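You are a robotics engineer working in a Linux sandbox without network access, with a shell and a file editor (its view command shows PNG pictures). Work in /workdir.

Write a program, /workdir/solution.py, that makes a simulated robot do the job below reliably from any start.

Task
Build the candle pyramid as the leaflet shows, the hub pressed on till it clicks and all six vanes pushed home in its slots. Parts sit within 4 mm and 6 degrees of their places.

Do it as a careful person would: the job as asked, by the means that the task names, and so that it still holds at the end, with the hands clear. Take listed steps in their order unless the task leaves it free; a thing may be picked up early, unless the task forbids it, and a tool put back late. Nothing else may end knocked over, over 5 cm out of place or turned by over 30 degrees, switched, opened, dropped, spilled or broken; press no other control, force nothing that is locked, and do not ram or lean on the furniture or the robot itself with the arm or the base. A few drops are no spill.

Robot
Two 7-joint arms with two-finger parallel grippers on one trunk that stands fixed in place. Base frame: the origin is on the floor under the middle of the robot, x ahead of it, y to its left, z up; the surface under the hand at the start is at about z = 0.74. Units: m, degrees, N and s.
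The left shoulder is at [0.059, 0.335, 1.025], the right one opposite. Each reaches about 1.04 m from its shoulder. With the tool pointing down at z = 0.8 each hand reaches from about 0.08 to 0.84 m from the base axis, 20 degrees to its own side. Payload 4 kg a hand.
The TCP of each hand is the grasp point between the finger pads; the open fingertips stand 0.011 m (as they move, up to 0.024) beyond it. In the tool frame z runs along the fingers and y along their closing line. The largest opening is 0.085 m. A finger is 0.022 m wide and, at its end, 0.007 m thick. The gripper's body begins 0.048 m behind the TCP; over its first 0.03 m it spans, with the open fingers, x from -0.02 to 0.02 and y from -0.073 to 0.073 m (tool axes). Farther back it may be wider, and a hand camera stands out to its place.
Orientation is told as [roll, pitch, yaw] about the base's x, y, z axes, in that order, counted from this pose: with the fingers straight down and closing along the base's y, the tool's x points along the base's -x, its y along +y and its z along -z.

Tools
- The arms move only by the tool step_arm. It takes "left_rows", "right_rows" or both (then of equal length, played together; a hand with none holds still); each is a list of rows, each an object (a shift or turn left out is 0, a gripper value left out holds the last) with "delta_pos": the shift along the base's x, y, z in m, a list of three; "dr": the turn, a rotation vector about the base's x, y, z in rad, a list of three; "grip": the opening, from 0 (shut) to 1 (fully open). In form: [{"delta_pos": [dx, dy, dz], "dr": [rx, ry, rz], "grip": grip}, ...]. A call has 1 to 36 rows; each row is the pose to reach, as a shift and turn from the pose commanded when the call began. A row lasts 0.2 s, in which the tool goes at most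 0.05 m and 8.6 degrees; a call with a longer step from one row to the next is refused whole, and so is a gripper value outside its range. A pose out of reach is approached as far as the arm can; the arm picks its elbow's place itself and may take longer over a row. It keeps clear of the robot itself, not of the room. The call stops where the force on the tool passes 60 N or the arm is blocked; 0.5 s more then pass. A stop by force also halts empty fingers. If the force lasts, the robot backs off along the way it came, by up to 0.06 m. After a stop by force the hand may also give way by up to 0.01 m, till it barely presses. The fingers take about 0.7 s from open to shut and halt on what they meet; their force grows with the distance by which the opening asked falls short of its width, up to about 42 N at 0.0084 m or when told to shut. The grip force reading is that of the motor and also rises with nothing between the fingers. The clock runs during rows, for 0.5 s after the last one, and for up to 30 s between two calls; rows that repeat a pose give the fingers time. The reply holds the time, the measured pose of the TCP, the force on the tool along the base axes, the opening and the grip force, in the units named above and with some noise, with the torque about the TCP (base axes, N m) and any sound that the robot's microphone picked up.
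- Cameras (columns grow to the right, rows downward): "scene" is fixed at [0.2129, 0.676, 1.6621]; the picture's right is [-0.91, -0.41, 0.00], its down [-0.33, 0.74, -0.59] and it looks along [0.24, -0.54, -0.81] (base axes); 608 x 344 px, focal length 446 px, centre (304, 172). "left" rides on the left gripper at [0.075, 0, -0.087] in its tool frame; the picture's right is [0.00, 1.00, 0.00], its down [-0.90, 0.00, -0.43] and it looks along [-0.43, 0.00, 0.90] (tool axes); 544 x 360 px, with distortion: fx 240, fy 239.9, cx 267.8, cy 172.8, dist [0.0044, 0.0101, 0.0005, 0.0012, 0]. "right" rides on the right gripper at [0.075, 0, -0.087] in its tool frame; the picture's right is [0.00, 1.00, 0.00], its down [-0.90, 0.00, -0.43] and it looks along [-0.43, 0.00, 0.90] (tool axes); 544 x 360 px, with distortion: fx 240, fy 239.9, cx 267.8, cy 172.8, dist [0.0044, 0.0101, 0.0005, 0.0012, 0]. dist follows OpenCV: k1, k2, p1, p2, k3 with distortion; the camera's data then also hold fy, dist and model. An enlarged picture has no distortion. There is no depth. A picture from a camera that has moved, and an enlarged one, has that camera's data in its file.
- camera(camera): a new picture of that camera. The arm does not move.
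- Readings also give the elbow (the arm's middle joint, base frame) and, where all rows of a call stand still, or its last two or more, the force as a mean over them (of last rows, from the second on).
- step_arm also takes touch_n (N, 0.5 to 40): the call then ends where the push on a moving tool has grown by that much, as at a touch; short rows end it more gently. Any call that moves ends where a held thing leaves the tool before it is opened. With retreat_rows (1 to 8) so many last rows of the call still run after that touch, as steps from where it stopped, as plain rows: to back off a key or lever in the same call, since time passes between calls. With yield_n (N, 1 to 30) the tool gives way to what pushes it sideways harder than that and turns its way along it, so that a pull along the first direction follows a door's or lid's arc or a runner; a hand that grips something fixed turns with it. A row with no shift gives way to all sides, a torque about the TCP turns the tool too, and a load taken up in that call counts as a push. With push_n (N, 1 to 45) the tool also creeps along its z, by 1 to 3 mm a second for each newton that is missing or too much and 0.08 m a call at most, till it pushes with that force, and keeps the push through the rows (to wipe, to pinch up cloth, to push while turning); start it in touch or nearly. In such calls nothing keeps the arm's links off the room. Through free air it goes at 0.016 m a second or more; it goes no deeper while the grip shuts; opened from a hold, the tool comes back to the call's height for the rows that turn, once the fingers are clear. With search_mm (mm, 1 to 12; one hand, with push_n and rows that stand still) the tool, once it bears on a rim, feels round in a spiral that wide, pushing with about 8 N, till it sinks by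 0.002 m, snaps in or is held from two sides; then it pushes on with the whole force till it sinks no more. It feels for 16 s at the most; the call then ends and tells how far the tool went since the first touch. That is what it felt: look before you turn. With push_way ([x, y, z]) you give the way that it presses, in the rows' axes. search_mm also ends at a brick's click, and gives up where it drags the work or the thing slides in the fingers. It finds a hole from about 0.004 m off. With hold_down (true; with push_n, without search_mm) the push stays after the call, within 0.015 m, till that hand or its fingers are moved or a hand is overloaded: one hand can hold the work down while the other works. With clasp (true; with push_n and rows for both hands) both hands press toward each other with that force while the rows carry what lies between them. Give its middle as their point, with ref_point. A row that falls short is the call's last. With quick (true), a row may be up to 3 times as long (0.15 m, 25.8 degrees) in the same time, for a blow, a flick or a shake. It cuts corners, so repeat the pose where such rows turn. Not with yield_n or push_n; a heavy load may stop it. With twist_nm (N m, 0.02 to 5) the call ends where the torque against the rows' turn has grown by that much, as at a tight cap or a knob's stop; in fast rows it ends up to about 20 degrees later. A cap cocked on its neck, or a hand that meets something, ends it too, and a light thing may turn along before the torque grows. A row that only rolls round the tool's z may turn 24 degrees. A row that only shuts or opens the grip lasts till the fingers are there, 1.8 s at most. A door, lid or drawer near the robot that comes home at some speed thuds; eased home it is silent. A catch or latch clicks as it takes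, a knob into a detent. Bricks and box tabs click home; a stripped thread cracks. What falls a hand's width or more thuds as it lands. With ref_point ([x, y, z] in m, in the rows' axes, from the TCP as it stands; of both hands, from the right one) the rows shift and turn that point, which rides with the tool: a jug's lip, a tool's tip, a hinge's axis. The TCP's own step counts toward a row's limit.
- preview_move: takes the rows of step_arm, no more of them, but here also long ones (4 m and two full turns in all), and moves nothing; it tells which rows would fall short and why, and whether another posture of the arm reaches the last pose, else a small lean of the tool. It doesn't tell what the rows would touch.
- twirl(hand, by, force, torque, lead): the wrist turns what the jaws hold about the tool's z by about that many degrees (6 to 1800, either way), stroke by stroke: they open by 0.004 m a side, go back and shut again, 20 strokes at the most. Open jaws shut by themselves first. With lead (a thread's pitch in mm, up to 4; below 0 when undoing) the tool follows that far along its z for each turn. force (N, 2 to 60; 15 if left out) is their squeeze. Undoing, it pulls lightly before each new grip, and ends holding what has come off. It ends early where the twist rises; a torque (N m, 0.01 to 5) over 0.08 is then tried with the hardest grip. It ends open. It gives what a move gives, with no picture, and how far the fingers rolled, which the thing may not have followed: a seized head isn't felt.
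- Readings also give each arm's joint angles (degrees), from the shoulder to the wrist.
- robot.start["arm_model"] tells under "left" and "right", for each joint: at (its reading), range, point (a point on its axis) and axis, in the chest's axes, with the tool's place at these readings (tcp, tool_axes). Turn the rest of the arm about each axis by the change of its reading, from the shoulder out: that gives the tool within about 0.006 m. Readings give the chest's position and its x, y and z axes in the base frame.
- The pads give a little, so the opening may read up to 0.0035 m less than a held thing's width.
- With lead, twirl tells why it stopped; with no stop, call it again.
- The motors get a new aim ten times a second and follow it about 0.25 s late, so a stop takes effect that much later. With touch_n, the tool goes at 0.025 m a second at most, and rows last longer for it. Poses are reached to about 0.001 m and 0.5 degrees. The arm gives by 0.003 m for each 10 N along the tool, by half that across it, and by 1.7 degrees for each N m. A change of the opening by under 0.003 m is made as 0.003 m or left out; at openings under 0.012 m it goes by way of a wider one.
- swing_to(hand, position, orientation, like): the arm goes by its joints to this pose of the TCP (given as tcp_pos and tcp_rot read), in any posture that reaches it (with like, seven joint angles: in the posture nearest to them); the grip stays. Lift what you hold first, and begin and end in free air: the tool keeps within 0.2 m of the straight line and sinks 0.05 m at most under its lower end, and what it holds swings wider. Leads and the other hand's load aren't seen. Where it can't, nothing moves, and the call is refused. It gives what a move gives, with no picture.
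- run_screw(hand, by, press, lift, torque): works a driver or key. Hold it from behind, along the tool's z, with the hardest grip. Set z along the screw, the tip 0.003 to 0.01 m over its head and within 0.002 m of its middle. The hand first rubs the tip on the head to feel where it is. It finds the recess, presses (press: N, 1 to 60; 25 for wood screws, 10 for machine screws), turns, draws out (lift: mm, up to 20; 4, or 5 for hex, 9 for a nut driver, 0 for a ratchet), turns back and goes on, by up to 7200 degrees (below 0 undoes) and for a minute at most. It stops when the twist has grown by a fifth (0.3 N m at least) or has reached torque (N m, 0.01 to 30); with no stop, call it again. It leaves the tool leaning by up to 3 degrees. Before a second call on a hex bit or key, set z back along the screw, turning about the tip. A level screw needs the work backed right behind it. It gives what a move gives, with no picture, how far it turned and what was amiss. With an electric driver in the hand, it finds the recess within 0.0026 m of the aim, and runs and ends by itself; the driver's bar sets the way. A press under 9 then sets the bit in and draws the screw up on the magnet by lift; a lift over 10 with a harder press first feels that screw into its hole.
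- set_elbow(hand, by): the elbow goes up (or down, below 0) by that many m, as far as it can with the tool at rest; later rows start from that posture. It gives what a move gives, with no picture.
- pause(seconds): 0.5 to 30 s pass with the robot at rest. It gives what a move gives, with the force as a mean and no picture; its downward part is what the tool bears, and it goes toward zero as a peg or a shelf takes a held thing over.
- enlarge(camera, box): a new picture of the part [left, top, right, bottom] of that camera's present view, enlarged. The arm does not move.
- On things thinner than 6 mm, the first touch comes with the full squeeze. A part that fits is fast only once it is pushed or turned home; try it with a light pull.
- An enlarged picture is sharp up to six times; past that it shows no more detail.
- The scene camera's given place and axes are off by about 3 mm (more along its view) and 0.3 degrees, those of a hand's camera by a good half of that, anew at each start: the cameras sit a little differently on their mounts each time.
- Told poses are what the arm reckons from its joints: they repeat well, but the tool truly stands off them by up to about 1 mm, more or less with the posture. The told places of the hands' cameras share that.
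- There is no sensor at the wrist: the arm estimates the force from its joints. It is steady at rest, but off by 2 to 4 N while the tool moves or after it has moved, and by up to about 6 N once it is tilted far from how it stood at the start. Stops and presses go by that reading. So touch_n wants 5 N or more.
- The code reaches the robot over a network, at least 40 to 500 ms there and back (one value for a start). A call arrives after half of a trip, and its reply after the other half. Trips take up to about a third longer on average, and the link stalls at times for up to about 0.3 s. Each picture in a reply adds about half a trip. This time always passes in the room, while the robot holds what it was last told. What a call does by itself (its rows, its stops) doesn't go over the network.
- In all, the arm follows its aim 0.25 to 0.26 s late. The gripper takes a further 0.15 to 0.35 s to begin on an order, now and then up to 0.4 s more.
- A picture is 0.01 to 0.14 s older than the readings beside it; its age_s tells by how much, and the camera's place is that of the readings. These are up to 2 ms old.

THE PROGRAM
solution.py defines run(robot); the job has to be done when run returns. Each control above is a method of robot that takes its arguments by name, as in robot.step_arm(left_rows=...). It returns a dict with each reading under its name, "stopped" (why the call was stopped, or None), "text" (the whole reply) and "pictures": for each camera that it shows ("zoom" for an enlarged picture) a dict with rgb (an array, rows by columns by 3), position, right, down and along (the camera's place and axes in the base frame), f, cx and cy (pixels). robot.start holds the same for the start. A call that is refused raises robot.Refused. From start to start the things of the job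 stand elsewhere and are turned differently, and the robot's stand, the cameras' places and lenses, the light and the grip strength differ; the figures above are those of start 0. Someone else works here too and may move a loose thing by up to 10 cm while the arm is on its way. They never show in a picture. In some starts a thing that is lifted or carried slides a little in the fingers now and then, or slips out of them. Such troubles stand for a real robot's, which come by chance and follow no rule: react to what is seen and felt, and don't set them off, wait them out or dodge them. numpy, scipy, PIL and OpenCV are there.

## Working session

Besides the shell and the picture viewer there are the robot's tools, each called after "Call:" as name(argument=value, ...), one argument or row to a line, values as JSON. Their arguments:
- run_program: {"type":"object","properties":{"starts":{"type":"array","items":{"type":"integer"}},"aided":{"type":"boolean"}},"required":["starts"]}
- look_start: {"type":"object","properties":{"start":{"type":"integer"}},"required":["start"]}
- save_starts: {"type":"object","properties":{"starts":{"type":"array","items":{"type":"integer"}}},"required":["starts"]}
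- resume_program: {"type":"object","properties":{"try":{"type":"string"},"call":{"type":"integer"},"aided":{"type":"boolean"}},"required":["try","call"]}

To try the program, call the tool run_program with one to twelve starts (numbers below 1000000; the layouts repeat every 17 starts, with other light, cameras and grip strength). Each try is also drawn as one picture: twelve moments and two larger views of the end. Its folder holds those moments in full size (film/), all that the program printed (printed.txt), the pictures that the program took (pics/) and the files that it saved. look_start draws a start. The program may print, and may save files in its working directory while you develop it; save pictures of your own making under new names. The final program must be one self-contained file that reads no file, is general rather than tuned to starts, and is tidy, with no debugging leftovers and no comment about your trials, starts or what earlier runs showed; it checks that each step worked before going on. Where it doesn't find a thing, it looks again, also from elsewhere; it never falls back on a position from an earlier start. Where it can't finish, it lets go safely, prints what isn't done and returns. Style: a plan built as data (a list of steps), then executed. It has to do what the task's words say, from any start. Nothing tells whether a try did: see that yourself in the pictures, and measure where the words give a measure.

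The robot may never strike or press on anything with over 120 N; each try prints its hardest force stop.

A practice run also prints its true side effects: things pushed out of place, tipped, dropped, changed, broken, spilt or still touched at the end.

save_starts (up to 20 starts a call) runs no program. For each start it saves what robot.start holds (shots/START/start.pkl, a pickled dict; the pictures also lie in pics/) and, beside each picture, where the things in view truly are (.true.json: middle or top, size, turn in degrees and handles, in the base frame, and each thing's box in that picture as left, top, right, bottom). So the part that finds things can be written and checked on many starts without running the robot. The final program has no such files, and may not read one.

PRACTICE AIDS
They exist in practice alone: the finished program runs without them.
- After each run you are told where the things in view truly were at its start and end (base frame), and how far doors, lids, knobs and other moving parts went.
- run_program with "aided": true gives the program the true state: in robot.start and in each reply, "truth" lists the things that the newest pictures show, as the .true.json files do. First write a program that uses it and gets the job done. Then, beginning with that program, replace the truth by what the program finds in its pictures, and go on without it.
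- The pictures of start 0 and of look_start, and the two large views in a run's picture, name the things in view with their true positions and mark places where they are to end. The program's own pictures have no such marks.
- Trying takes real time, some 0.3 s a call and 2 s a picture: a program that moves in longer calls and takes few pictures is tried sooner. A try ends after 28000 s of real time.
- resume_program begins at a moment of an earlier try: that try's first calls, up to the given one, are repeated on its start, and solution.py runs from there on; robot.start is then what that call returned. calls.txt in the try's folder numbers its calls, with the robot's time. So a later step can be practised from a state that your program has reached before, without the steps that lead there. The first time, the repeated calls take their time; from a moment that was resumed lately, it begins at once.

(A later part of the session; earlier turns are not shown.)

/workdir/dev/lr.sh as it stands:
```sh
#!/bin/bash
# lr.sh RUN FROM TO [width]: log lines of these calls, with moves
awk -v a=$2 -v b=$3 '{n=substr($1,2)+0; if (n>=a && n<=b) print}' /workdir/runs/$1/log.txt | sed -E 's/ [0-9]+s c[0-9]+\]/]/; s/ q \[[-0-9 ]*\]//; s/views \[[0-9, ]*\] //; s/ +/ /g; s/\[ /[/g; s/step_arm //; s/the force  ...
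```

```bash
cd /workdir && dev/lr.sh 040_start69 918 1002 170 | head -120; ls runs/040_start69/*.png
```

```text
[918] . right 10 [0.2793 -0.3339 0.846] [0.0 42.3 -81.0] F [2.2 4.6 -3.9] w 0.0208 
[919] fit vane q 0.71 n 160 moved [-0.17 0.35 -0.53] [1.33 0.34 -0.05] -> [258.82 -202.54 763.23] tilt 89.9@-171 yaw -81.0
[920] . right 3 [0.2781 -0.3171 0.8224] [-0.4 43.4 -81.2] F [0.9 2.2 -3.8] w 0.0208 
[921] . right 4 {'touch_n': 10} [0.2722 -0.2881 0.7923] [0.2 43.5 -80.8] F [-0.4 3.4 -2.7] w 0.0208 
[922] . right 1 0.0 [0.2721 -0.288 0.7923] [0.2 43.5 -80.8] F [-0.4 3.4 -2.6] w 0.0028 
[923] . right 6 [0.2725 -0.2882 0.827] [0.2 43.4 -80.7] F [1.1 3.5 -4.5] w 0.0028 
[924] . left 1 0.4235294117647059 [0.4532 0.4725 1.1761] [0.0 -0.1 120.0] F [-0.6 -0.6 1.2] w 0.0364 
[925] . left 17 [0.4698 -0.0002 1.0578] [0.1 0.5 -7.2] F [1.6 1.1 1.2] w 0.0364 
[926] gauge_rotor[60] hub q 0.60 n 335 moved [0.27 0.18 0.26] [-0.41 0.25 -179.55] -> [469.75 1.74 949.67] tilt 0.2@-18 yaw -37.0
[927] . left 3 [0.4704 0.0022 1.0284] [0.0 -0.2 -7.7] F [2.3 -1.3 0.1] w 0.0364 
[928] . left 4 {'touch_n': 8} [0.4692 0.0015 0.9978] [0.0 -0.2 -7.7] F [-1.8 1.2 0.9] w 0.0364 
[929] . left 1 [0.4692 0.0014 0.9981] [0.0 -0.2 -7.7] F [-1.9 1.4 0.8] w 0.0364 
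[930] . left 1 0.17647058823529413 [0.4692 0.0014 0.9981] [0.0 -0.2 -7.7] F [-1.8 1.5 0.7] w 0.0176 
[931] . left 10 [0.4694 0.0011 0.9979] [-0.1 -0.3 52.0] F [2.4 1.3 0.2] w 0.0176 
[932] . left 1 0.3294117647058824 [0.4695 0.0012 0.998] [0.1 0.2 52.0] F [2.7 0.6 0.4] w 0.028 
[933] . left 10 [0.4696 0.0015 0.9973] [-0.1 -0.5 -7.7] F [0.7 0.1 -0.5] w 0.028 
[934] . left 1 0.0 [0.4697 0.0015 0.9973] [-0.1 -0.5 -7.6] F [0.6 0.1 0.1] w 0.018 
[935] . left 4 [0.4703 0.0007 0.9973] [-0.2 -0.8 -7.6] F [0.3 0.8 12.7] w 0.018 
[936] . left 4 [0.4702 0.0006 0.9973] [-0.2 -1.0 -7.6] F [0.2 0.6 15.4] w 0.018 
[937] fit hub q 0.75 n 316 moved [0.22 -1.69 -0.33] [0.1 0.08 0.26] -> [469.94 0.09 949.34] tilt 0.4@-28 yaw 22.8
[938] . right 9 [0.3456 -0.2324 0.8828] [-24.0 46.5 -106.3] F [0.2 3.4 -3.9] w 0.0 stopped in row 4 (right hand): the held thing left the tool; the commanded pose is now 
[938] TROUBLE the right hand did not get through: stopped in row 4 (right hand): the held thing left the tool; the commanded pose is now the measured one | in play < go_t
[939] . left 1 0.3294117647058823 [0.4702 0.0005 0.9972] [-0.2 -0.9 -7.6] F [0.8 -0.9 -0.7] w 0.0284 
[940] . left 6 [0.4695 0.0005 1.0672] [-0.2 -1.0 -7.6] F [-0.4 -0.4 -1.7] w 0.0284 
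[940] RECOVER vane
[941] . right 1 0.0 [0.3454 -0.2324 0.8828] [-23.9 46.6 -106.2] F [0.1 3.3 -3.9] w 0.0 
[942] . left 1 0.45176470588235296 [0.4698 0.0007 1.0671] [-0.2 -0.9 -7.6] F [-0.6 -0.7 -1.6] w 0.0384 
[943] . left 18 [0.4528 0.4727 1.1762] [-0.1 -0.2 120.0] F [0.9 0.4 -1.5] w 0.0384 
[944] . right 1 0.11764705882352941 [0.3454 -0.2325 0.8828] [-23.9 46.6 -106.2] F [0.5 3.3 -3.5] w 0.01 
[945] . right 11 [0.4535 -0.4715 1.1769] [0.0 -0.4 -120.2] F [-0.3 1.8 -2.8] w 0.01 
[946] . swing_to right 0 {'hand': 'right'} [0.4541 -0.4715 1.176] [-0.1 -0.3 -120.2] F [1.0 0.7 -2.4] w 0.01 
[946] ===== STEP vane
[947] . left 1 1.0 [0.4529 0.4723 1.1762] [0.0 -0.1 120.0] F [-1.3 -0.3 0.8] w 0.0852 
[948] . left 7 [0.5126 0.4921 1.1179] [-0.3 31.0 104.3] F [1.6 -2.6 -0.6] w 0.0852 
[950] . left 8 [0.4672 0.2313 1.1216] [0.1 24.1 67.9] F [2.1 -0.9 -0.3] w 0.0852 
[952] . left 7 [0.5686 0.2832 1.086] [0.2 10.2 41.4] F [-1.8 -0.8 1.5] w 0.0852 
[954] . left 10 [0.3646 0.127 1.1361] [-0.2 11.0 -15.3] F [0.6 0.1 0.7] w 0.0852 
[956] . left 20 [0.4527 0.4724 1.1757] [0.3 0.2 119.9] F [0.7 -1.8 -0.3] w 0.0852 
[957] . right 1 1.0 [0.4539 -0.4714 1.1763] [0.2 0.0 -120.2] F [1.4 0.1 -3.2] w 0.0852 
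[958] . right 9 [0.5009 -0.4902 1.101] [-0.2 28.4 -89.8] F [0.6 2.5 -3.3] w 0.0852 
[960] . right 7 [0.4871 -0.2878 1.1041] [-0.1 26.6 -80.9] F [1.4 1.7 -2.5] w 0.0852 
[962] . right 9 [0.6156 -0.2865 1.0887] [0.2 4.0 -41.3] F [0.0 0.2 -2.0] w 0.0852 
[964] . right 8 [0.3699 -0.2027 1.1505] [0.0 -3.0 2.3] F [2.0 -0.2 -2.2] w 0.0852 
[966] . right 17 [0.4537 -0.4726 1.177] [-0.1 0.0 -120.2] F [0.3 -0.6 -1.6] w 0.0852 
[966] score vane 6.97
[966] search vane 16 [273.56 -188.03 752.38] tilt 12.8@162 yaw -71.6
[967] . right 12 [0.3098 -0.2372 0.8978] [0.1 -25.2 -179.9] F [0.3 -0.3 -2.3] w 0.0852 
[969] . right 17 [0.2906 -0.219 0.8982] [-0.3 -24.7 -89.9] F [-0.5 -2.3 -2.6] w 0.0852 
[970] score vane 0.93
[970] search vane 3 [274.46 -193.55 742.46] tilt 14.8@169 yaw -74.0
[970] identify vane q 0.73 n 379 moved [2.24 5.65 13.86] [4.96 -3.25 2.77] -> [274.51 -188.26 759.83] tilt 18.0@-171 yaw -71.6
[971] . right 12 [0.4538 -0.4722 1.1765] [0.4 -0.1 -119.7] F [0.5 -0.4 -3.6] w 0.0852 
[971] GRASP left vane [274.51 -188.26 759.83] tilt 18.0@-171 yaw -71.6 lean 3 vs axis 18 cost 1.0 room 18
[972] . left 1 0.3294117647058823 [0.4535 0.4722 1.1761] [0.2 0.1 119.8] F [-0.1 -1.3 -0.5] w 0.0276 
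[973] . left 21 [0.3388 -0.1023 1.0385] [0.2 2.6 111.2] F [-1.3 -0.9 1.4] w 0.0276 
[974] . left 10 [0.2755 -0.1936 0.853] [0.1 3.0 108.3] F [-0.7 0.1 0.9] w 0.0276 
[975] fit vane q 0.66 n 189 moved [-0.45 -1.35 0.27] [-0.36 1.21 0.09] -> [273.92 -189.65 760.13] tilt 16.8@-172 yaw -71.5
[976] . left 3 [0.2769 -0.195 0.8248] [1.1 2.9 108.4] F [-0.4 -0.2 0.1] w 0.0276 
[977] . left 4 {'touch_n': 10} [0.2773 -0.1973 0.7839] [1.1 3.4 108.4] F [0.6 0.0 0.6] w 0.0276 
[978] . left 2 [0.2779 -0.1982 0.7796] [1.6 2.9 108.4] F [1.9 -0.1 2.5] w 0.0276 
[979] . left 1 0.0 [0.2788 -0.2018 0.7923] [1.4 4.0 108.4] F [0.5 2.7 17.3] w 0.0032 
[980] . left 6 [0.2772 -0.1982 0.8149] [1.6 2.9 108.4] F [-0.4 -0.7 -2.0] w 0.0032 
[981] TROUBLE the vane is not seen in the fingers | in find_in_hand < hand_over < carry_out < work < run < run < <m
[981] find_in_hand[49] vane q 0.28 n 136 moved [4.09 -0.57 13.58] [-16.62 -6.64 3.96] -> [275.79 -195.02 788.76] tilt 26.4@152 yaw -67.7
[981] RECOVER vane
[982] . left 1 0.0 [0.2772 -0.1981 0.8147] [1.6 2.9 108.4] F [-0.6 -0.7 -1.8] w 0.0032 
[983] . left 21 [0.3705 0.2183 1.105] [0.6 1.1 115.9] F [0.3 1.2 0.1] w 0.0028 
[984] . left 12 [0.4538 0.4732 1.1763] [0.1 -0.3 120.2] F [0.2 1.2 1.4] w 0.0028 
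[984] ===== STEP vane
[985] TROUBLE the vane is not seen in the fingers | in find_in_hand < hand_over < carry_out < work < run < run < <m
[985] find_in_hand[49] vane q 0.28 n 205 moved [-1.04 4.09 20.13] [-43.71 -25.66 1.75] -> [456.22 468.57 1132.02] tilt 52.4@144 yaw -57.5
[985] RECOVER vane
[986] . left 1 0.0 [0.4537 0.4731 1.1768] [0.1 -0.3 120.2] F [0.0 0.1 1.9] w 0.0028 
[986] ===== STEP vane
[987] TROUBLE the vane is not seen in the fingers | in find_in_hand < hand_over < carry_out < work < run < run < <m
[987] find_in_hand[49] vane q 0.29 n 207 moved [-0.99 3.99 19.9 ] [-43.74 -25.35 1.87] -> [455.95 468.33 1132.37] tilt 52.1@144 yaw -57.2
[987] RECOVER vane
[988] . left 1 0.0 [0.4537 0.4731 1.1768] [0.1 -0.3 120.2] F [-0.1 0.3 1.8] w 0.0028 
[988] ===== STEP vane
[989] TROUBLE the vane is not seen in the fingers | in find_in_hand < hand_over < carry_out < work < run < run < <m
[989] find_in_hand[49] vane q 0.29 n 207 moved [-0.99 3.97 19.94] [-43.76 -25.33 1.85] -> [455.96 468.31 1132.41] tilt 52.1@144 yaw -57.2
[989] RECOVER vane
[990] . left 1 0.0 [0.4537 0.4731 1.1768] [0.1 -0.3 120.2] F [-0.1 0.2 2.0] w 0.0028 
[990] ===== STEP vane
[991] TROUBLE the vane is not seen in the fingers | in find_in_hand < hand_over < carry_out < work < run < run < <m
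[991] find_in_hand[49] vane q 0.30 n 207 moved [-0.99 4.01 19.86] [-43.75 -25.36 1.86] -> [455.96 468.35 1132.32] tilt 52.2@144 yaw -57.2
[991] RECOVER vane
[992] . left 1 0.0 [0.4537 0.4731 1.1768] [0.1 -0.3 120.2] F [-0.1 -0.1 1.9] w 0.0028 
[992] ===== STEP vane
[993] find_in_hand[49] vane q 0.30 n 207 moved [-0.97 3.96 20.02] [-43.81 -25.19 1.88] -> [455.89 468.27 1132.51] tilt 52.0@143 yaw -57.0
[994] . left 18 [0.5036 -0.1725 1.0099] [25.2 31.4 170.1] F [-1.3 -3.4 -1.2] w 0.0028 
[995] find_in_hand[82] vane q 0.37 n 189 moved [-3.96 -4.15 -14.13] [-8.65 -18.77 8.06] -> [540.33 -207.85 966.65] tilt 97.5@179 yaw 103.4
[995] GRASP right vane [540.33 -207.85 966.65] tilt 97.5@179 yaw 103.4 lean 24 vs axis 90 cost 0.6 room 18
[996] . right 1 0.24705882352941172 [0.4537 -0.4719 1.1764] [0.4 -0.2 -119.7] F [1.9 -0.4 -3.6] w 0.0208 
[997] . right 21 [0.5183 -0.2205 1.1182] [-10.1 -20.3 99.2] F [1.1 2.5 -2.4] w 0.0208 
[998] . right 2 [0.5207 -0.2098 1.1159] [-8.4 -21.9 92.1] F [2.4 1.7 -2.6] w 0.0208 
[999] fit vane q 0.06 n 203 moved [-4.14 0.31 0.02] [0.07 0.48 -0.64] -> [535.4 -207.21 966.84] tilt 97.0@179 yaw 101.9
[999] TROUBLE the vane is not where it was | in grasp < _logged_grasp < hand_over < carry_out < work < run <
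[999] RECOVER vane
[1000] . left 1 0.0 [0.5035 -0.1722 1.0101] [25.1 31.4 170.0] F [0.9 -3.1 -2.0] w 0.0028 
[1001] . right 1 0.3623529411764706 [0.5207 -0.2098 1.1159] [-8.4 -21.9 92.2] F [2.5 1.7 -2.6] w 0.0308 
[1002] . right 21 [0.457 -0.4598 1.1739] [-0.3 1.1 -126.7] F [1.0 0.8 -4.5] w 0.0308 
runs/040_start69/film.png
```

```bash
cd /workdir && dev/lr.sh 040_start69 1003 1062 150 | grep -v "^\[[0-9]*\] \. " | head -50; ls runs/040_start69/ | head -30 | tr '\n' ' '; ls runs/040_start69/pics | tail -30 | tr '\n' ' '
```

```text
[1004] ===== STEP vane
[1005] find_in_hand[49] vane q 0.35 n 219 moved [-1.16 5.61 -17.36] [20.45 10.22 2.11] -> [449.45 482.49 1103.87] tilt 52.6@147 yaw -57.4
[1007] find_in_hand[82] vane q 0.38 n 193 moved [-2.74 2.27 2.6 ] [-9.03 -18.39 8.04] -> [541.23 -202.65 983.85] tilt 97.5@179 yaw 102.8
[1007] GRASP right vane [540.71 -198.46 989.49] tilt 96.6@180 yaw 102.5 lean 24 vs axis 90 cost 0.6 room 18
[1011] fit vane q 0.12 n 202 moved [-3.73 0.1 -0.05] [0.04 1.28 -0.73] -> [535.58 -198.28 989.2 ] tilt 95.3@179 yaw 99.3
[1011] TROUBLE the vane is not where it was | in grasp < _logged_grasp < hand_over < carry_out < work < run <
[1011] RECOVER vane
[1016] ===== STEP vane
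[1017] find_in_hand[49] vane q 0.41 n 185 moved [-0.16 0.78 -10.83] [18.42 9.64 -0.12] -> [451.22 479.54 1108.75] tilt 53.4@145 yaw -59.2
[1019] find_in_hand[82] vane q 0.32 n 211 moved [-0.98 4.95 9.72] [-8.13 -17.76 8.32] -> [542.48 -198.81 990.6 ] tilt 96.4@179 yaw 101.7
[1019] GRASP right vane [542.48 -198.81 990.6 ] tilt 96.4@179 yaw 101.7 lean 24 vs axis 90 cost 0.6 room 18
[1023] fit vane q 0.11 n 202 moved [-4.87 -0.01 -0.06] [0.06 0.43 -0.2 ] -> [537.61 -198.19 990.53] tilt 96.0@179 yaw 100.9
[1023] TROUBLE the vane is not where it was | in grasp < _logged_grasp < hand_over < carry_out < work < run <
[1023] RECOVER vane
[1028] ===== STEP vane
[1029] find_in_hand[49] vane q 0.38 n 205 moved [-1.61 3.44 -10.31] [18.63 10.69 0.46] -> [451.16 479.91 1109.4 ] tilt 53.5@146 yaw -59.1
[1031] find_in_hand[82] vane q 0.35 n 187 moved [-1.61 2.16 3.05] [-9.93 -18.01 8.29] -> [541.36 -203.01 984.21] tilt 96.7@179 yaw 101.4
[1031] GRASP right vane [542.26 -202.25 982.78] tilt 96.6@179 yaw 102.1 lean 24 vs axis 90 cost 0.6 room 18
[1035] fit vane q 0.10 n 203 moved [-4.32 0.27 -0.04] [0.09 0.39 -0.5 ] -> [537.69 -201.77 983.33] tilt 96.3@179 yaw 101.1
[1035] TROUBLE the vane is not where it was | in grasp < _logged_grasp < hand_over < carry_out < work < run <
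[1035] RECOVER vane
[1040] ===== STEP vane
[1041] find_in_hand[49] vane q 0.37 n 205 moved [-2.18 3.41 -9.93] [18.03 11.13 0.03] -> [449.92 482.94 1102.71] tilt 53.7@145 yaw -59.7
[1043] find_in_hand[82] vane q 0.31 n 237 moved [1.5 -3.14 -4.12] [-9.16 -18.1 8.26] -> [544.27 -208.24 976.63] tilt 96.8@179 yaw 101.7
[1043] GRASP right vane [543.64 -203.2 982.47] tilt 96.2@179 yaw 101.6 lean 24 vs axis 90 cost 0.6 room 18
[1047] fit vane q 0.10 n 203 moved [-4.91 0.44 -0.03] [0.22 1.04 -1.23] -> [537.8 -202.05 982.12] tilt 95.1@178 yaw 98.5
[1047] TROUBLE the vane is not where it was | in grasp < _logged_grasp < hand_over < carry_out < work < run <
[1047] RECOVER vane
[1052] ===== STEP vane
[1053] TROUBLE the vane is not seen in the fingers | in find_in_hand < hand_over < carry_out < work < run < run < <m
[1053] find_in_hand[49] vane q 0.32 n 254 moved [-5.27 9.13 -14.83] [18.44 11.76 1.3 ] -> [444.67 490.07 1090.48] tilt 53.2@147 yaw -58.4
[1053] RECOVER None
[1060] END
calls.txt film film.png fits.pkl log.txt pics printed.txt solution.py state_1004.pkl state_1011.pkl state_1016.pkl state_1023.pkl state_1028.pkl state_1035.pkl state_1040.pkl state_1047.pkl state_1052.pkl state_1053.pkl state_116.pkl state_119.pkl state_127.pkl state_129.pkl state_175.pkl state_211.pkl state_246.pkl state_267.pkl state_285.pkl state_305.pkl state_327.pkl state_349.pkl 916_zoom.json 916_zoom.png 918_zoom.json 918_zoom.png 919_zoom.json 919_zoom.png 924_zoom.json 924_zoom.png 925_zoom.json 925_zoom.png 931_zoom.json 931_zoom.png 932_zoom.json 932_zoom.png 938_zoom.json 938_zoom.png 939_zoom.json 939_zoom.png 952_zoom.json 952_zoom.png 953_zoom.json 953_zoom.png 973_zoom.json 973_zoom.png 974_zoom.json 974_zoom.png 982_zoom.json 982_zoom.png 989_zoom.json 989_zoom.png 
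```

```bash
cd /workdir && cat src/s7_plan.py
```

```text
# ---------------------------------------------------------------- grasps and seats

APPROACH, LIFT = 0.07, 0.035
ROOM_TO_GRASP, ROOM_TO_LET_GO = 0.018, 0.01

Grasp = collections.namedtuple("Grasp", "pose width cost room sink", defaults=[0.0, ROOM_TO_GRASP, 0.0])
Step = collections.namedtuple("Step", "kind host seats depth pushes hover", defaults=[(), 0.034])


def along_axis(height, width, depth, leans, cost=0.0):
    """Grasps across a round part at a height of its axis, which lies that deep beyond the TCP.

    Those cost more in which the hand's camera sees the part end on.
    """
    return [Grasp(backed(shift(0, 0, height * MM) @ leaning(0, lean), depth * MM), width * MM,
                  cost + abs(lean) / 45 + 1.5 * (15 < lean < 65)) for lean in leans]


def by_faces(x, y, slope, cost=0.0):
    """A grasp of a vane by its faces, from its wide end's side and with the camera toward the tang."""
    pose = shift(x * MM, y * MM, 0) @ turn("z", slope - 90) @ turn("x", -90) @ FINGERS_DOWN
    return Grasp(backed(pose, 5 * MM), 3 * MM, cost)


def on_tips(yaw, lean, opening):
    """The tool's pose in which the lowest corner of its fingertips is at the origin."""
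    return leaning(yaw, lean) @ shift(np.sign(lean) * 11 * MM, 0, -fingertip(opening))


def by_edges(pose):
    """Grasps of a vane that lies about flat, with a level closing line. The fingertips sink on till they bear.

    Where it is propped up, they reach farther round it.
    """
    roll = np.degrees(np.arctan2(pose[2, 1], pose[2, 2]))
    level, slant = turn("x", -roll), np.radians(wrapped(roll, 180))
    return [Grasp(level @ shift(x * MM, 0, -(width / 2 * abs(np.sin(slant)) + deeper) * MM) @ on_tips(yaw, lean, width * MM),
                  width * MM, cost + abs(lean) / 6 + (not deeper), sink=0.004)
            for x, width, cost in ((10, 10, 0), (42, 31, 0.5), (94, 47, 3)) if abs(slant) < 1
            for yaw in (0, 180) for lean in (0, -12, 12, -25, 25) for deeper in (0, 4)]


SLANTS = (-75, -60, -45, -30, -20, 20, 30, 45, 60, 75)
GRASPS = {
    "turntable": along_axis(165, 6, 10, (0, -20, 20)) + along_axis(120, 6, 14, (-60, -45, 45, 60), 1),
    "tree": along_axis(49, 32, 10, SLANTS) + along_axis(49, 32, 18, SLANTS, 1.5),
    "skep": along_axis(18, 29, 14, SLANTS) + along_axis(17, 29, 18, SLANTS, 0.5) + along_axis(22, 28, 18, SLANTS, 1.5),
    "post": along_axis(144, 17, 5, (0,)) + along_axis(110, 14, 21, (-60, 60, 75, 90), 1),
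    "candle": along_axis(48, 14, 10, (0, -12, -24, 12)) + along_axis(50, 14, 22, (-75, -60, 60, 75), 1),
    "cross": [Grasp(backed(shift(0, 0, 5.5 * MM) @ leaning(45, 0), depth * MM), 44 * MM, cost)
              for depth, cost in ((13, 0), (18, 1))],
    "hub": along_axis(34.5, 18, 14, (0,)) + along_axis(38, 18, 16, (-60, -45, 45, 60), 1),
    "vane": [by_faces(84, 14, 50), by_faces(86, 13, 38, 0.5), by_faces(82, 14, 62, 0.5), by_faces(86, 15, 74, 2),
             by_faces(90, 16, 84, 3)],
}

# Poses of the shut fingers with their side at a vane's end, the surest first.
PUSHERS = [by_faces(VANE_LENGTH, 0, slope).pose @ shift(-10.5 * MM, 0, -13 * MM) for slope in (81, 77, 72, 66, 60, 50)]

# Holds on the knob of the hub once it is on. Leaning, a hand reaches farther.
KNOB = 18 * MM
HOLDS = [hold for lean in (0, -12, 12, -24) for hold in along_axis(34.5 + abs(lean) / 5, KNOB / MM, 14, (lean,), abs(lean) / 30)]

# Grasps that only serve to lift a part that lies awkwardly, for the other hand or for a better place.
LIFTS = {
    "turntable": along_axis(90, 6, 18, (-90, -70, 70, 90)),
    "tree": along_axis(49, 32, 16, (0, -95, 95, -120, 120)) + along_axis(20, 14, 21, (-105, -85, 85, 105)),
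    "skep": along_axis(22, 28, 17, (0, -95, 95, -120, 120)),
    "post": along_axis(70, 14, 21, (-90, 90)),
    "candle": along_axis(16, 14, 22, (-90, 90)),
    "hub": along_axis(11, 62, 8, (-135, -110, -90, 90, 110, 135, 160, 180)),
    "cross": [],
}


def lifts(kind, pose):
    return by_edges(pose) if kind == "vane" else LIFTS[kind]


ROUND = [turn("z", yaw) for yaw in range(0, 360, 15)]


def both_ends(poses, height):
    return poses + [pose @ shift(0, 0, height * MM) @ turn("x", 180) for pose in poses]


# The turns that leave the grasped place of a part as it was.
SYMMETRIES = {"post": both_ends(ROUND, POST_LENGTH), "cross": both_ends(ROUND[::6], CROSS_TOP),
              "vane": both_ends(ROUND[:1], 0)}


def round_seats(radius, count, first, height):
    return [shift(x * MM, y * MM, height * MM) for x, y in ring(radius, count, first)]


POST_FOOT = POST_SOCKET_TOP - TENON
FIGURE_SEATS = round_seats(FIGURE_CIRCLE, 2, 0, FIGURE_SOCKET_TOP - PEG)

# The leaflet's steps: the part, what takes it, its seats there, how deep it goes in, the pushes that send it home,
# and how far in front of the seat it is sighted.
PLAN = [
    Step("turntable", "base", round_seats(0, 1, 0, BEARING_TOP - DISC_LOW), DISC_LOW * MM, (10,)),
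    Step("tree", "turntable", FIGURE_SEATS, PEG * MM),
    Step("skep", "turntable", FIGURE_SEATS, PEG * MM),
    *4 * [Step("post", "base", round_seats(POST_CIRCLE, 4, 0, POST_FOOT), TENON * MM, (15, 24))],
    Step("cross", "base", round_seats(0, 1, 0, POST_FOOT + POST_LENGTH - TENON), 48 * MM, (15, 24)),
    *4 * [Step("candle", "base", round_seats(CUP_CIRCLE, 4, 45, 18), 16 * MM, (10, 18))],
    Step("hub", "turntable", round_seats(0, 1, 0, SHAFT_TOP - 18), 18 * MM, (20, 28, 36, 45, 45)),
    *6 * [Step("vane", "hub", [slot_frame(k) @ shift(-SLOT_DEPTH * MM) for k in range(6)], SLOT_DEPTH * MM,
               (33, 41, 41, 44, 41, 45, 45, 45), hover=0.02)],
]


def cheapest_clear(arm, tools, costs, openings, ways_out, things):
    """Yields the indices and costs of tool poses at which the hand is clear, as well as on its ways out."""
    costs = costs + arm.strain(tools)
    order = [k for k in np.argsort(costs) if costs[k] < 12]
    for first in range(0, len(order), 60):
        batch = order[first:first + 60]
        spheres = np.concatenate([placed(np.array([tools[k], *ways_out(k)]), hand_spheres(openings[k])) for k in batch])
        gap = gaps(spheres, things).reshape(len(batch), -1).min(axis=1)
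        found = sorted(zip(costs[batch] + 2 * (1 - gap / 0.008).clip(0), batch, gap))
        yield from ((k, cost) for cost, k, room in found if room > 0.0005)


class Planner(Cell):
    """Chooses grasps, seats and routes."""

    def seat_pose(self, step, seat):
        return self.first(step.host).pose @ seat if step.host else seat

    def room_at(self, spots, part):
        """How far a part is from all that rises above each of the spots."""
        others = np.concatenate([carry(thing.pose, thing.shape.surface(0.02)[0]) for thing in self.without(part)])
        return cdist(spots[:, :2], others[others[:, 2] > spots[0, 2], :2]).min(axis=1) - part.shape.reach

    def spare_places(self, holder):
        """Yields spot by spot the poses in which a held part may be laid down, away from all else and easy to grasp anew."""
        spots = np.c_[self.room.corner + self.rng.uniform(0.08, TABLE_SIZE - 0.08, (500, 2)), np.full(500, TABLE)]
        part, room = holder.held, self.room_at(spots, holder.held)
        step, turns = next(step for step in PLAN if step.kind == part.kind), SYMMETRIES.get(part.kind, ROUND)
        rolls = [turn("x", roll) for roll in range(0, 360, 15)] if part.kind == "vane" else turns
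        others = [grasp._replace(cost=8) for grasp in lifts(part.kind, np.eye(4))]
        laying = [(holder, roll @ inverse(holder.grip), 0) for roll in rolls]
        taking = [(arm, own @ grasp.pose, grasp.cost) for arm in self.arms for grasp in self.usable(arm, step, part) + others for own in turns]

        def effort(poses, holds):
            return np.min([np.full(len(poses), 30)] + [arm.strain(poses @ hold) + cost for arm, hold, cost in holds
                                                       if (poses[0] @ hold)[2, 2] < -0.6], axis=0)

        places = []
        for tilt in RESTS[part.kind]:
            rest = standing(turn("y", tilt) @ shift(*-part.shape.middle), part.shape, TABLE)
            poses = np.array([upright(x, y, 0, self.rng.uniform(0, 360)) @ rest for x, y, _ in spots])
            costs = effort(poses, laying) + effort(poses, taking) - 25 * room.clip(None, 0.16) + 200 * (0.04 - room).clip(0)
            for _ in range(10):
                best = costs.argmin()
                places.append((costs[best], poses[best]))
                costs = costs + 100 * (cdist(spots, spots[[best]])[:, 0] < 0.07)
        for _, pose in sorted(places, key=lambda place: place[0]):
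            yield [standing(pose @ roll, part.shape, TABLE) for roll in rolls]

    def free_seats(self, step):
        host = self.first(step.host)
        taken = [thing.pose[:3, 3] for thing in self.things if thing.built and thing.host is host and thing.kind != "turntable"]
        return [seat for seat in step.seats if all(length((host.pose @ seat)[:3, 3] - place) > 0.008 for place in taken)]

    def rotor(self):
        """The hub and the vanes in it."""
        return [self.first("hub")] + [thing for thing in self.things if thing.built and thing.kind == "vane"]

    def on_knob(self, arm, yaws):
        """The cost and the pose of a hand's easiest hold on the hub at one of the yaws."""
        holds = np.array([upright(*self.first("hub").pose[:3, 3], yaw) @ hold.pose for yaw in yaws for hold in HOLDS])
        costs = np.tile([hold.cost for hold in HOLDS], len(yaws)) + arm.strain(backed(holds, APPROACH))
        return costs.min(), holds[costs.argmin()]

    def counter_hold(self, arm, step, seat):
        """The cost and the pose of the other hand's hold on the hub, with a finger behind the knob as this one pushes."""
        return self.on_knob(self.other(arm), [heading(self.way_out(step, seat)) + 90])

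    def partner(self, arm, step, seat):
        """The other arm's body as it will be when this one comes to a seat, if it can get there."""
        other = self.other(arm)
        if step.host != "hub":
            return other.parked
        hold = self.counter_hold(arm, step, seat)[1]
        near = backed(hold, APPROACH)
        route = find_route(other, other.park, np.radians(PARK_JOINTS), near, hand_spheres(2 * KNOB), self.without(arm.held), arm.parked)
        followed = route and self.can_follow(other, route.joints, [near, hold])
        return other.body_at(hold, followed[0]) if followed else None

    def way_out(self, step, seat):
        """The direction in which a part comes out of its seat."""
        return (self.first("hub").pose @ seat)[:3, 0] if step.host == "hub" else UP

    def placements(self, arm, step, grasp, seats, things):
        """Yields the seats, with their costs, at which the hand is clear while it holds a part so."""
        tools, costs = self.seat_pose(step, np.array(seats)) @ grasp.pose, np.zeros(len(seats))
        if step.host == "hub":
            costs = 0.5 * np.array([self.counter_hold(arm, step, seat)[0] for seat in seats])

        def ways_out(k):
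            return [moved(tools[k], self.way_out(step, seats[k]) * (step.depth + step.hover) * share) for share in (0.5, 1)] + [
                backed(tools[k], APPROACH * share) for share in (0.3, 0.6, 1)]

        openings = np.full(len(tools), grasp.width + ROOM_TO_LET_GO)
        for k, cost in cheapest_clear(arm, tools, costs, openings, ways_out, things):
            yield seats[k], cost

    def choices(self, step, part):
        """All ways in which a part may sit, and what is then in the way.

        The hub can be turned to suit a vane. The base is filled from the far side.
        """
        if step.kind == "vane":
            return [yaw @ step.seats[0] @ own for yaw in ROUND for own in SYMMETRIES["vane"]], self.without(part, *self.rotor()[1:])
        turns = {"turntable": ROUND[::6], "hub": ROUND[::4]}.get(step.kind) or SYMMETRIES.get(step.kind, ROUND)
        seats = sorted(self.free_seats(step), key=lambda seat: -self.seat_pose(step, seat)[0, 3])
        return [seat @ own for seat in (seats[:1] if step.host == "base" else seats) for own in turns], self.without(part)

    def way_to_seat(self, arm, step, grasp, seats, things, start, joints, ahead=True):
        """The seat for a part held so, the route to the pose in front of it, and their cost.

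        Planning ahead, the other arm is taken to be where it will be by then, and the hub's other slots to be filled.
        """
        outline = np.r_[hand_spheres(grasp.width), load_spheres(SHAPES[step.kind], inverse(grasp.pose))]
        if ahead and step.host == "hub":
            start, joints = arm.park, np.radians(PARK_JOINTS)
        for seat, cost in itertools.islice(self.placements(arm, step, grasp, seats, things), 6):
            tool = self.seat_pose(step, seat) @ grasp.pose
            hover = moved(tool, self.way_out(step, seat) * (step.depth + step.hover))
            other = self.partner(arm, step, seat) if ahead else self.other(arm).body()
            beside = [Thing("vane", self.seat_pose(step, yaw @ seat)) for yaw in ROUND[4::4] if ahead and step.host == "hub"]
            route = other is not None and find_route(arm, start, joints, hover, outline, things + beside, other)
            if (route and between_bodies(placed(tool[None], hand_spheres(grasp.width)), other)[0] > 0
                    and self.can_follow(arm, route.joints, [hover, tool, backed(tool, APPROACH)])):
                return seat, route, cost + route.cost
        return None

    def can_follow(self, arm, joints, corners):
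        """The joint angles after straight moves from corner to corner, if the arm can make them."""
        followed = arm.follow(joints, np.concatenate([path(a, b) for a, b in zip(corners, corners[1:])]))
        return followed if followed and gaps(followed[1], self.without(*(hand.held for hand in self.arms))).min() > 0 else None

    def usable(self, arm, step, part):
        """The grasps of a part, each with the cost of building it in so."""
        grasps = []
        for grasp in GRASPS[step.kind]:
            _, cost = next(self.placements(arm, step, grasp, *self.choices(step, part)), (None, 20))
            grasps.append(grasp._replace(cost=grasp.cost + cost))
        return grasps

    def picks(self, arm, parts, grasps, tries=12, turns=None):
        """Yields the cost, the part, the grasp and the arm's pose and joint angles for ways to lift one of the parts."""
        grasps = grasps + [grasp._replace(cost=grasp.cost + 2, room=ROOM_TO_GRASP / 2) for grasp in grasps]
        options = [(part, grasp._replace(pose=own @ grasp.pose))
                   for grasp in grasps for part in parts for own in turns or SYMMETRIES.get(part.kind, ROUND)]
        tools = np.array([part.pose @ grasp.pose for part, grasp in options])
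        costs, openings = np.array([(grasp.cost, grasp.width + grasp.room) for _, grasp in options]).T
        costs += self.rng.uniform(0, min(self.failures, 2), len(costs))

        def ways_out(k):
            return [backed(tools[k], APPROACH * share) for share in (0.3, 0.6, 1)] + [moved(tools[k], UP * LIFT)]

        for k, cost in itertools.islice(cheapest_clear(arm, tools, costs, openings, ways_out, self.things), tries):
            near, lifted = backed(tools[k], APPROACH), moved(tools[k], UP * LIFT)
            route = find_route(arm, arm.pose, arm.joints, near, hand_spheres(openings[k]), self.things, self.other(arm).parked)
            after = route and self.can_follow(arm, route.joints, [near, tools[k], lifted])
            if after:
                yield cost + route.cost, *options[k], lifted, after[0]

    def direct_plans(self, arm, step, parts):
        """Yields ways to grasp one of the parts from which the same hand can build it in."""
        for cost, part, grasp, lifted, joints in self.picks(arm, parts, self.usable(arm, step, parts[0])):
            onward = self.way_to_seat(arm, step, grasp, *self.choices(step, part), lifted, joints)
            if onward:
                across = step.host == "hub" and arm.sign * lifted[1, 3] < -0.1
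                yield cost + onward[2] + 4 * across, arm, part, grasp

    def relay_plans(self, arm, step, parts):
        """Yields ways to lift one of the parts from which the other hand can take it over."""
        for cost, part, grasp, lifted, joints in self.picks(arm, parts, GRASPS[step.kind] + lifts(step.kind, parts[0].pose)):
            meeting = self.meeting(arm, step, part, grasp, lifted, joints)
            if meeting:
                yield cost + meeting[2], arm, part, grasp

    def shift_plans(self, arm, _, parts):
        """Yields ways to lift one of the parts at all."""
        for cost, part, grasp, _, _ in self.picks(arm, parts, GRASPS[parts[0].kind] + lifts(parts[0].kind, parts[0].pose), 50):
            yield cost, arm, part, grasp

    def drag_plans(self, arm, part):
        """Yields ways to draw a lying part into the open under the shut fingertips: the cost, the arm, its pose, its shift, the part's.

        Sideways a round part rolls, half as far as the hand goes and no farther than the fingertips are wide.
        """
        heart, points = carry(part.pose, heart_of(part.shape)), carry(part.pose, part.shape.surface(0.003)[0])
        top = np.r_[heart[:2], points[cdist([heart[:2]], points[:, :2])[0] < 0.008, 2].max() + MM]
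        shifts = np.array([(x, y, 0) for distance in (0.03, 0.06, 0.09) for x, y in ring(distance, 16)])
        rolls, leans = 0 * shifts, (0, -20, 20, -40, 40)
        if part.kind not in ("vane", "cross") and abs(part.pose[2, 2]) < 0.5:
            along, leans = unit(part.pose[:3, 2] * [1, 1, 0]), (0, -12, 12)
            rolls = np.outer(np.tile([-0.008, 0, 0.008], 7), np.cross(UP, along))
            shifts = np.outer(np.repeat(np.arange(-3, 4) * 0.016, 3), along) + rolls
        touches = [Grasp(inverse(part.pose) @ shift(*top) @ on_tips(yaw, lean, 0), 0, abs(lean) / 20, 0)
                   for yaw in range(0, 360, 30) for lean in leans]
        ends = heart + shifts
        costs = (np.min([[arm.strain((shift(*end) @ leaning(yaw, 0))[None])[0] for end in ends] for yaw in (0, 90)], axis=0)
                 + 20 * ~(self.room.on_table(ends, 0.06) & shifts.any(axis=1))
                 - 40 * self.room_at(ends, part).clip(None, 0.1) + self.rng.random(len(ends)))
        for cost, _, touch, lifted, joints in self.picks(arm, [part], touches, turns=ROUND[:1]):
            outline = np.r_[hand_spheres(0), load_spheres(part.shape, inverse(touch.pose))]
            for k in np.argsort(costs)[:30]:
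                tool, by = moved(part.pose @ touch.pose, -rolls[k] / 2), shifts[k] + rolls[k]
                way = np.array([moved(tool, by * share + UP * 0.004) for share in np.linspace(0.3, 1, 12)])
                if gaps(placed(way, outline), self.without(part)).min() > 0 and self.can_follow(arm, joints, [lifted, tool, way[-1]]):
                    yield cost + costs[k], arm, tool, by, shifts[k]
                    break

    def meeting(self, giver, step, part, held, start, joints):
        """The other hand's grasp of a held part, the route to where the hands meet, and their cost."""
        taker, things, rng = self.other(giver), self.without(part), np.random.default_rng(0)
        in_the_way = placed(held.pose[None], np.r_[hand_spheres(held.width), hand_spheres(held.width + ROOM_TO_LET_GO)])[0]
        grasps = [grasp._replace(pose=own @ grasp.pose) for grasp in self.usable(taker, step, part) if grasp.cost < 12
                  for own in SYMMETRIES.get(step.kind, ROUND)[::1 if step.kind == "vane" else 3]]
        grasps = [grasp for grasp in grasps if all(
            between_bodies(placed(backed(grasp.pose, back)[None], hand_spheres(grasp.width + room)), in_the_way)[0] > 0.004
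            for back, room in ((0, 0), (0, grasp.room), (APPROACH / 2, grasp.room), (APPROACH, grasp.room)))]
        if not grasps:
            return None
        poses = spins(Rotation.random(3000, rng).as_rotvec())
        poses[:, :3, 3] = rng.uniform([0.35, -0.3, 0.92], [0.6, 0.3, 1.15], (len(poses), 3))
        above_base = np.linalg.norm(poses[:, :2, 3] - self.first("base").pose[:2, 3], axis=1) < 0.2
        costs = np.array([taker.strain(poses @ grasp.pose) + grasp.cost for grasp in grasps])
        totals = costs.min(axis=0) + giver.strain(poses @ held.pose) + above_base + 3 * poses[:, 2, 3]
        outline = np.r_[hand_spheres(held.width), load_spheres(part.shape, inverse(held.pose))]
        for k in np.argsort(totals)[:10]:
            grasp, offer = grasps[costs[:, k].argmin()], poses[k] @ held.pose
            tool = poses[k] @ grasp.pose
            route = find_route(giver, start, joints, offer, outline, things, taker.parked)
            if not route or gaps(placed(np.array([offer]), outline), things)[0] < 0.02:
                continue
            body = np.r_[placed(offer[None], outline)[0], giver.link_spheres(giver.posture(route.joints)[1][None])[0]]
            way = find_route(taker, taker.park, np.radians(PARK_JOINTS), backed(tool, APPROACH),
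                             hand_spheres(grasp.width + ROOM_TO_GRASP), things, body)
            if (way and gaps(placed(tool[None], hand_spheres(WIDEST)), things)[0] > 0.02
                    and self.can_follow(taker, way.joints, [backed(tool, APPROACH), tool])
                    and self.can_follow(giver, route.joints, [offer, backed(offer, APPROACH)])):
                return grasp, route, totals[k] + route.cost + way.cost
        return None
```

```bash
cd /workdir && sed -n 1,60p dev/ov.py; cd dev && python3 ov.py 040_start69 970,975,981,985,995,999 2>&1 | tail -3
```

```text
"""ov.py RUN [calls or kinds...]: overlays of logged fits -> pics/m.png"""
from lib import *
from PIL import Image
_ix={}
def pic_of(run,d):
    if run not in _ix:
        F=sorted(glob.glob(run+'/pics/*_zoom.json'),key=lambda f:int(os.path.basename(f).split('_')[0])); J=[json.load(open(f)) for f in F]
        _ix[run]=F,np.array([[*(np.array(j['position'])*1e4),j['f'],j['cx'],j['cy']] for j in J])
    F,A=_ix[run]; k=np.abs(A-[*(d['told'][:3,3]*1e4),d['f'],*(d['centre']+.5)]).sum(1).argmin()
    return np.array(Image.open(F[k][:-4]+'png').convert('RGB'))
def views_of(run,f):
    out=[]
    for d in f['views']:
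        rgb=pic_of(run,d)
        T=d['told']; v=View(dict(rgb=rgb,position=T[:3,3],right=T[:3,0],down=T[:3,1],along=T[:3,2],f=d['f'],cx=d['centre'][0]+.5,cy=d['centre'][1]+.5),d['side'],np.eye(4),[Thing('hand',p,hand_shape(o)) for p,o in d.get('hands') or [(d['tool'],d['opening'])]]); v.camera=d['camera']; v.n=d['n']; out.append(v)
    return out
def fits(run): return pickle.load(open(run+'/fits.pkl','rb'))
def others_of(f): return [Thing(k,p) for k,p in f['others']]
if __name__=='__main__':
    run='/workdir/runs/'+sys.argv[1]; ims=[]; cols=3
    for f in fits(run):
        if (str(f['call']) in sys.argv[2:] or f['kind'] in sys.argv[2:]) and len(f['views'])<=4:
            for v in views_of(run,f):
                im=draw(v,[(SHAPES[f['kind']],f['pose'])],others_of(f)); cv2.putText(im,f"{v.n} {f['kind']} {f['q']:.2f}",(4,16),0,0.55,(255,255,255),2); ims.append(im)
    save(ims[:16],'/workdir/pics/m.png',3 if len(ims)<10 else 4)
def zooms(run):
    """the enlarged pictures of a run, in the order taken, with the log's call numbers"""
    import re
    F=sorted(glob.glob(run+'/pics/*_zoom.png'),key=lambda f:int(os.path.basename(f).split('_')[0]))
    calls=[int(l.split()[0].rstrip(':.')) for l in open(run+'/calls.txt') if 'enlarge' in l]
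    return dict(zip(calls,F))
    cols=cols or len(ims); h=max(i.shape[0] for i in ims); rows=[]
                             ~~~^^^^^^^^^^^^^^^^^^^^^^^^^
ValueError: max() iterable argument is empty
```

```bash
cd /workdir/dev && python3 ov.py 040_start69 970 975 981 985 995 999 2>&1 | tail -3
```

```text
(no output)
```

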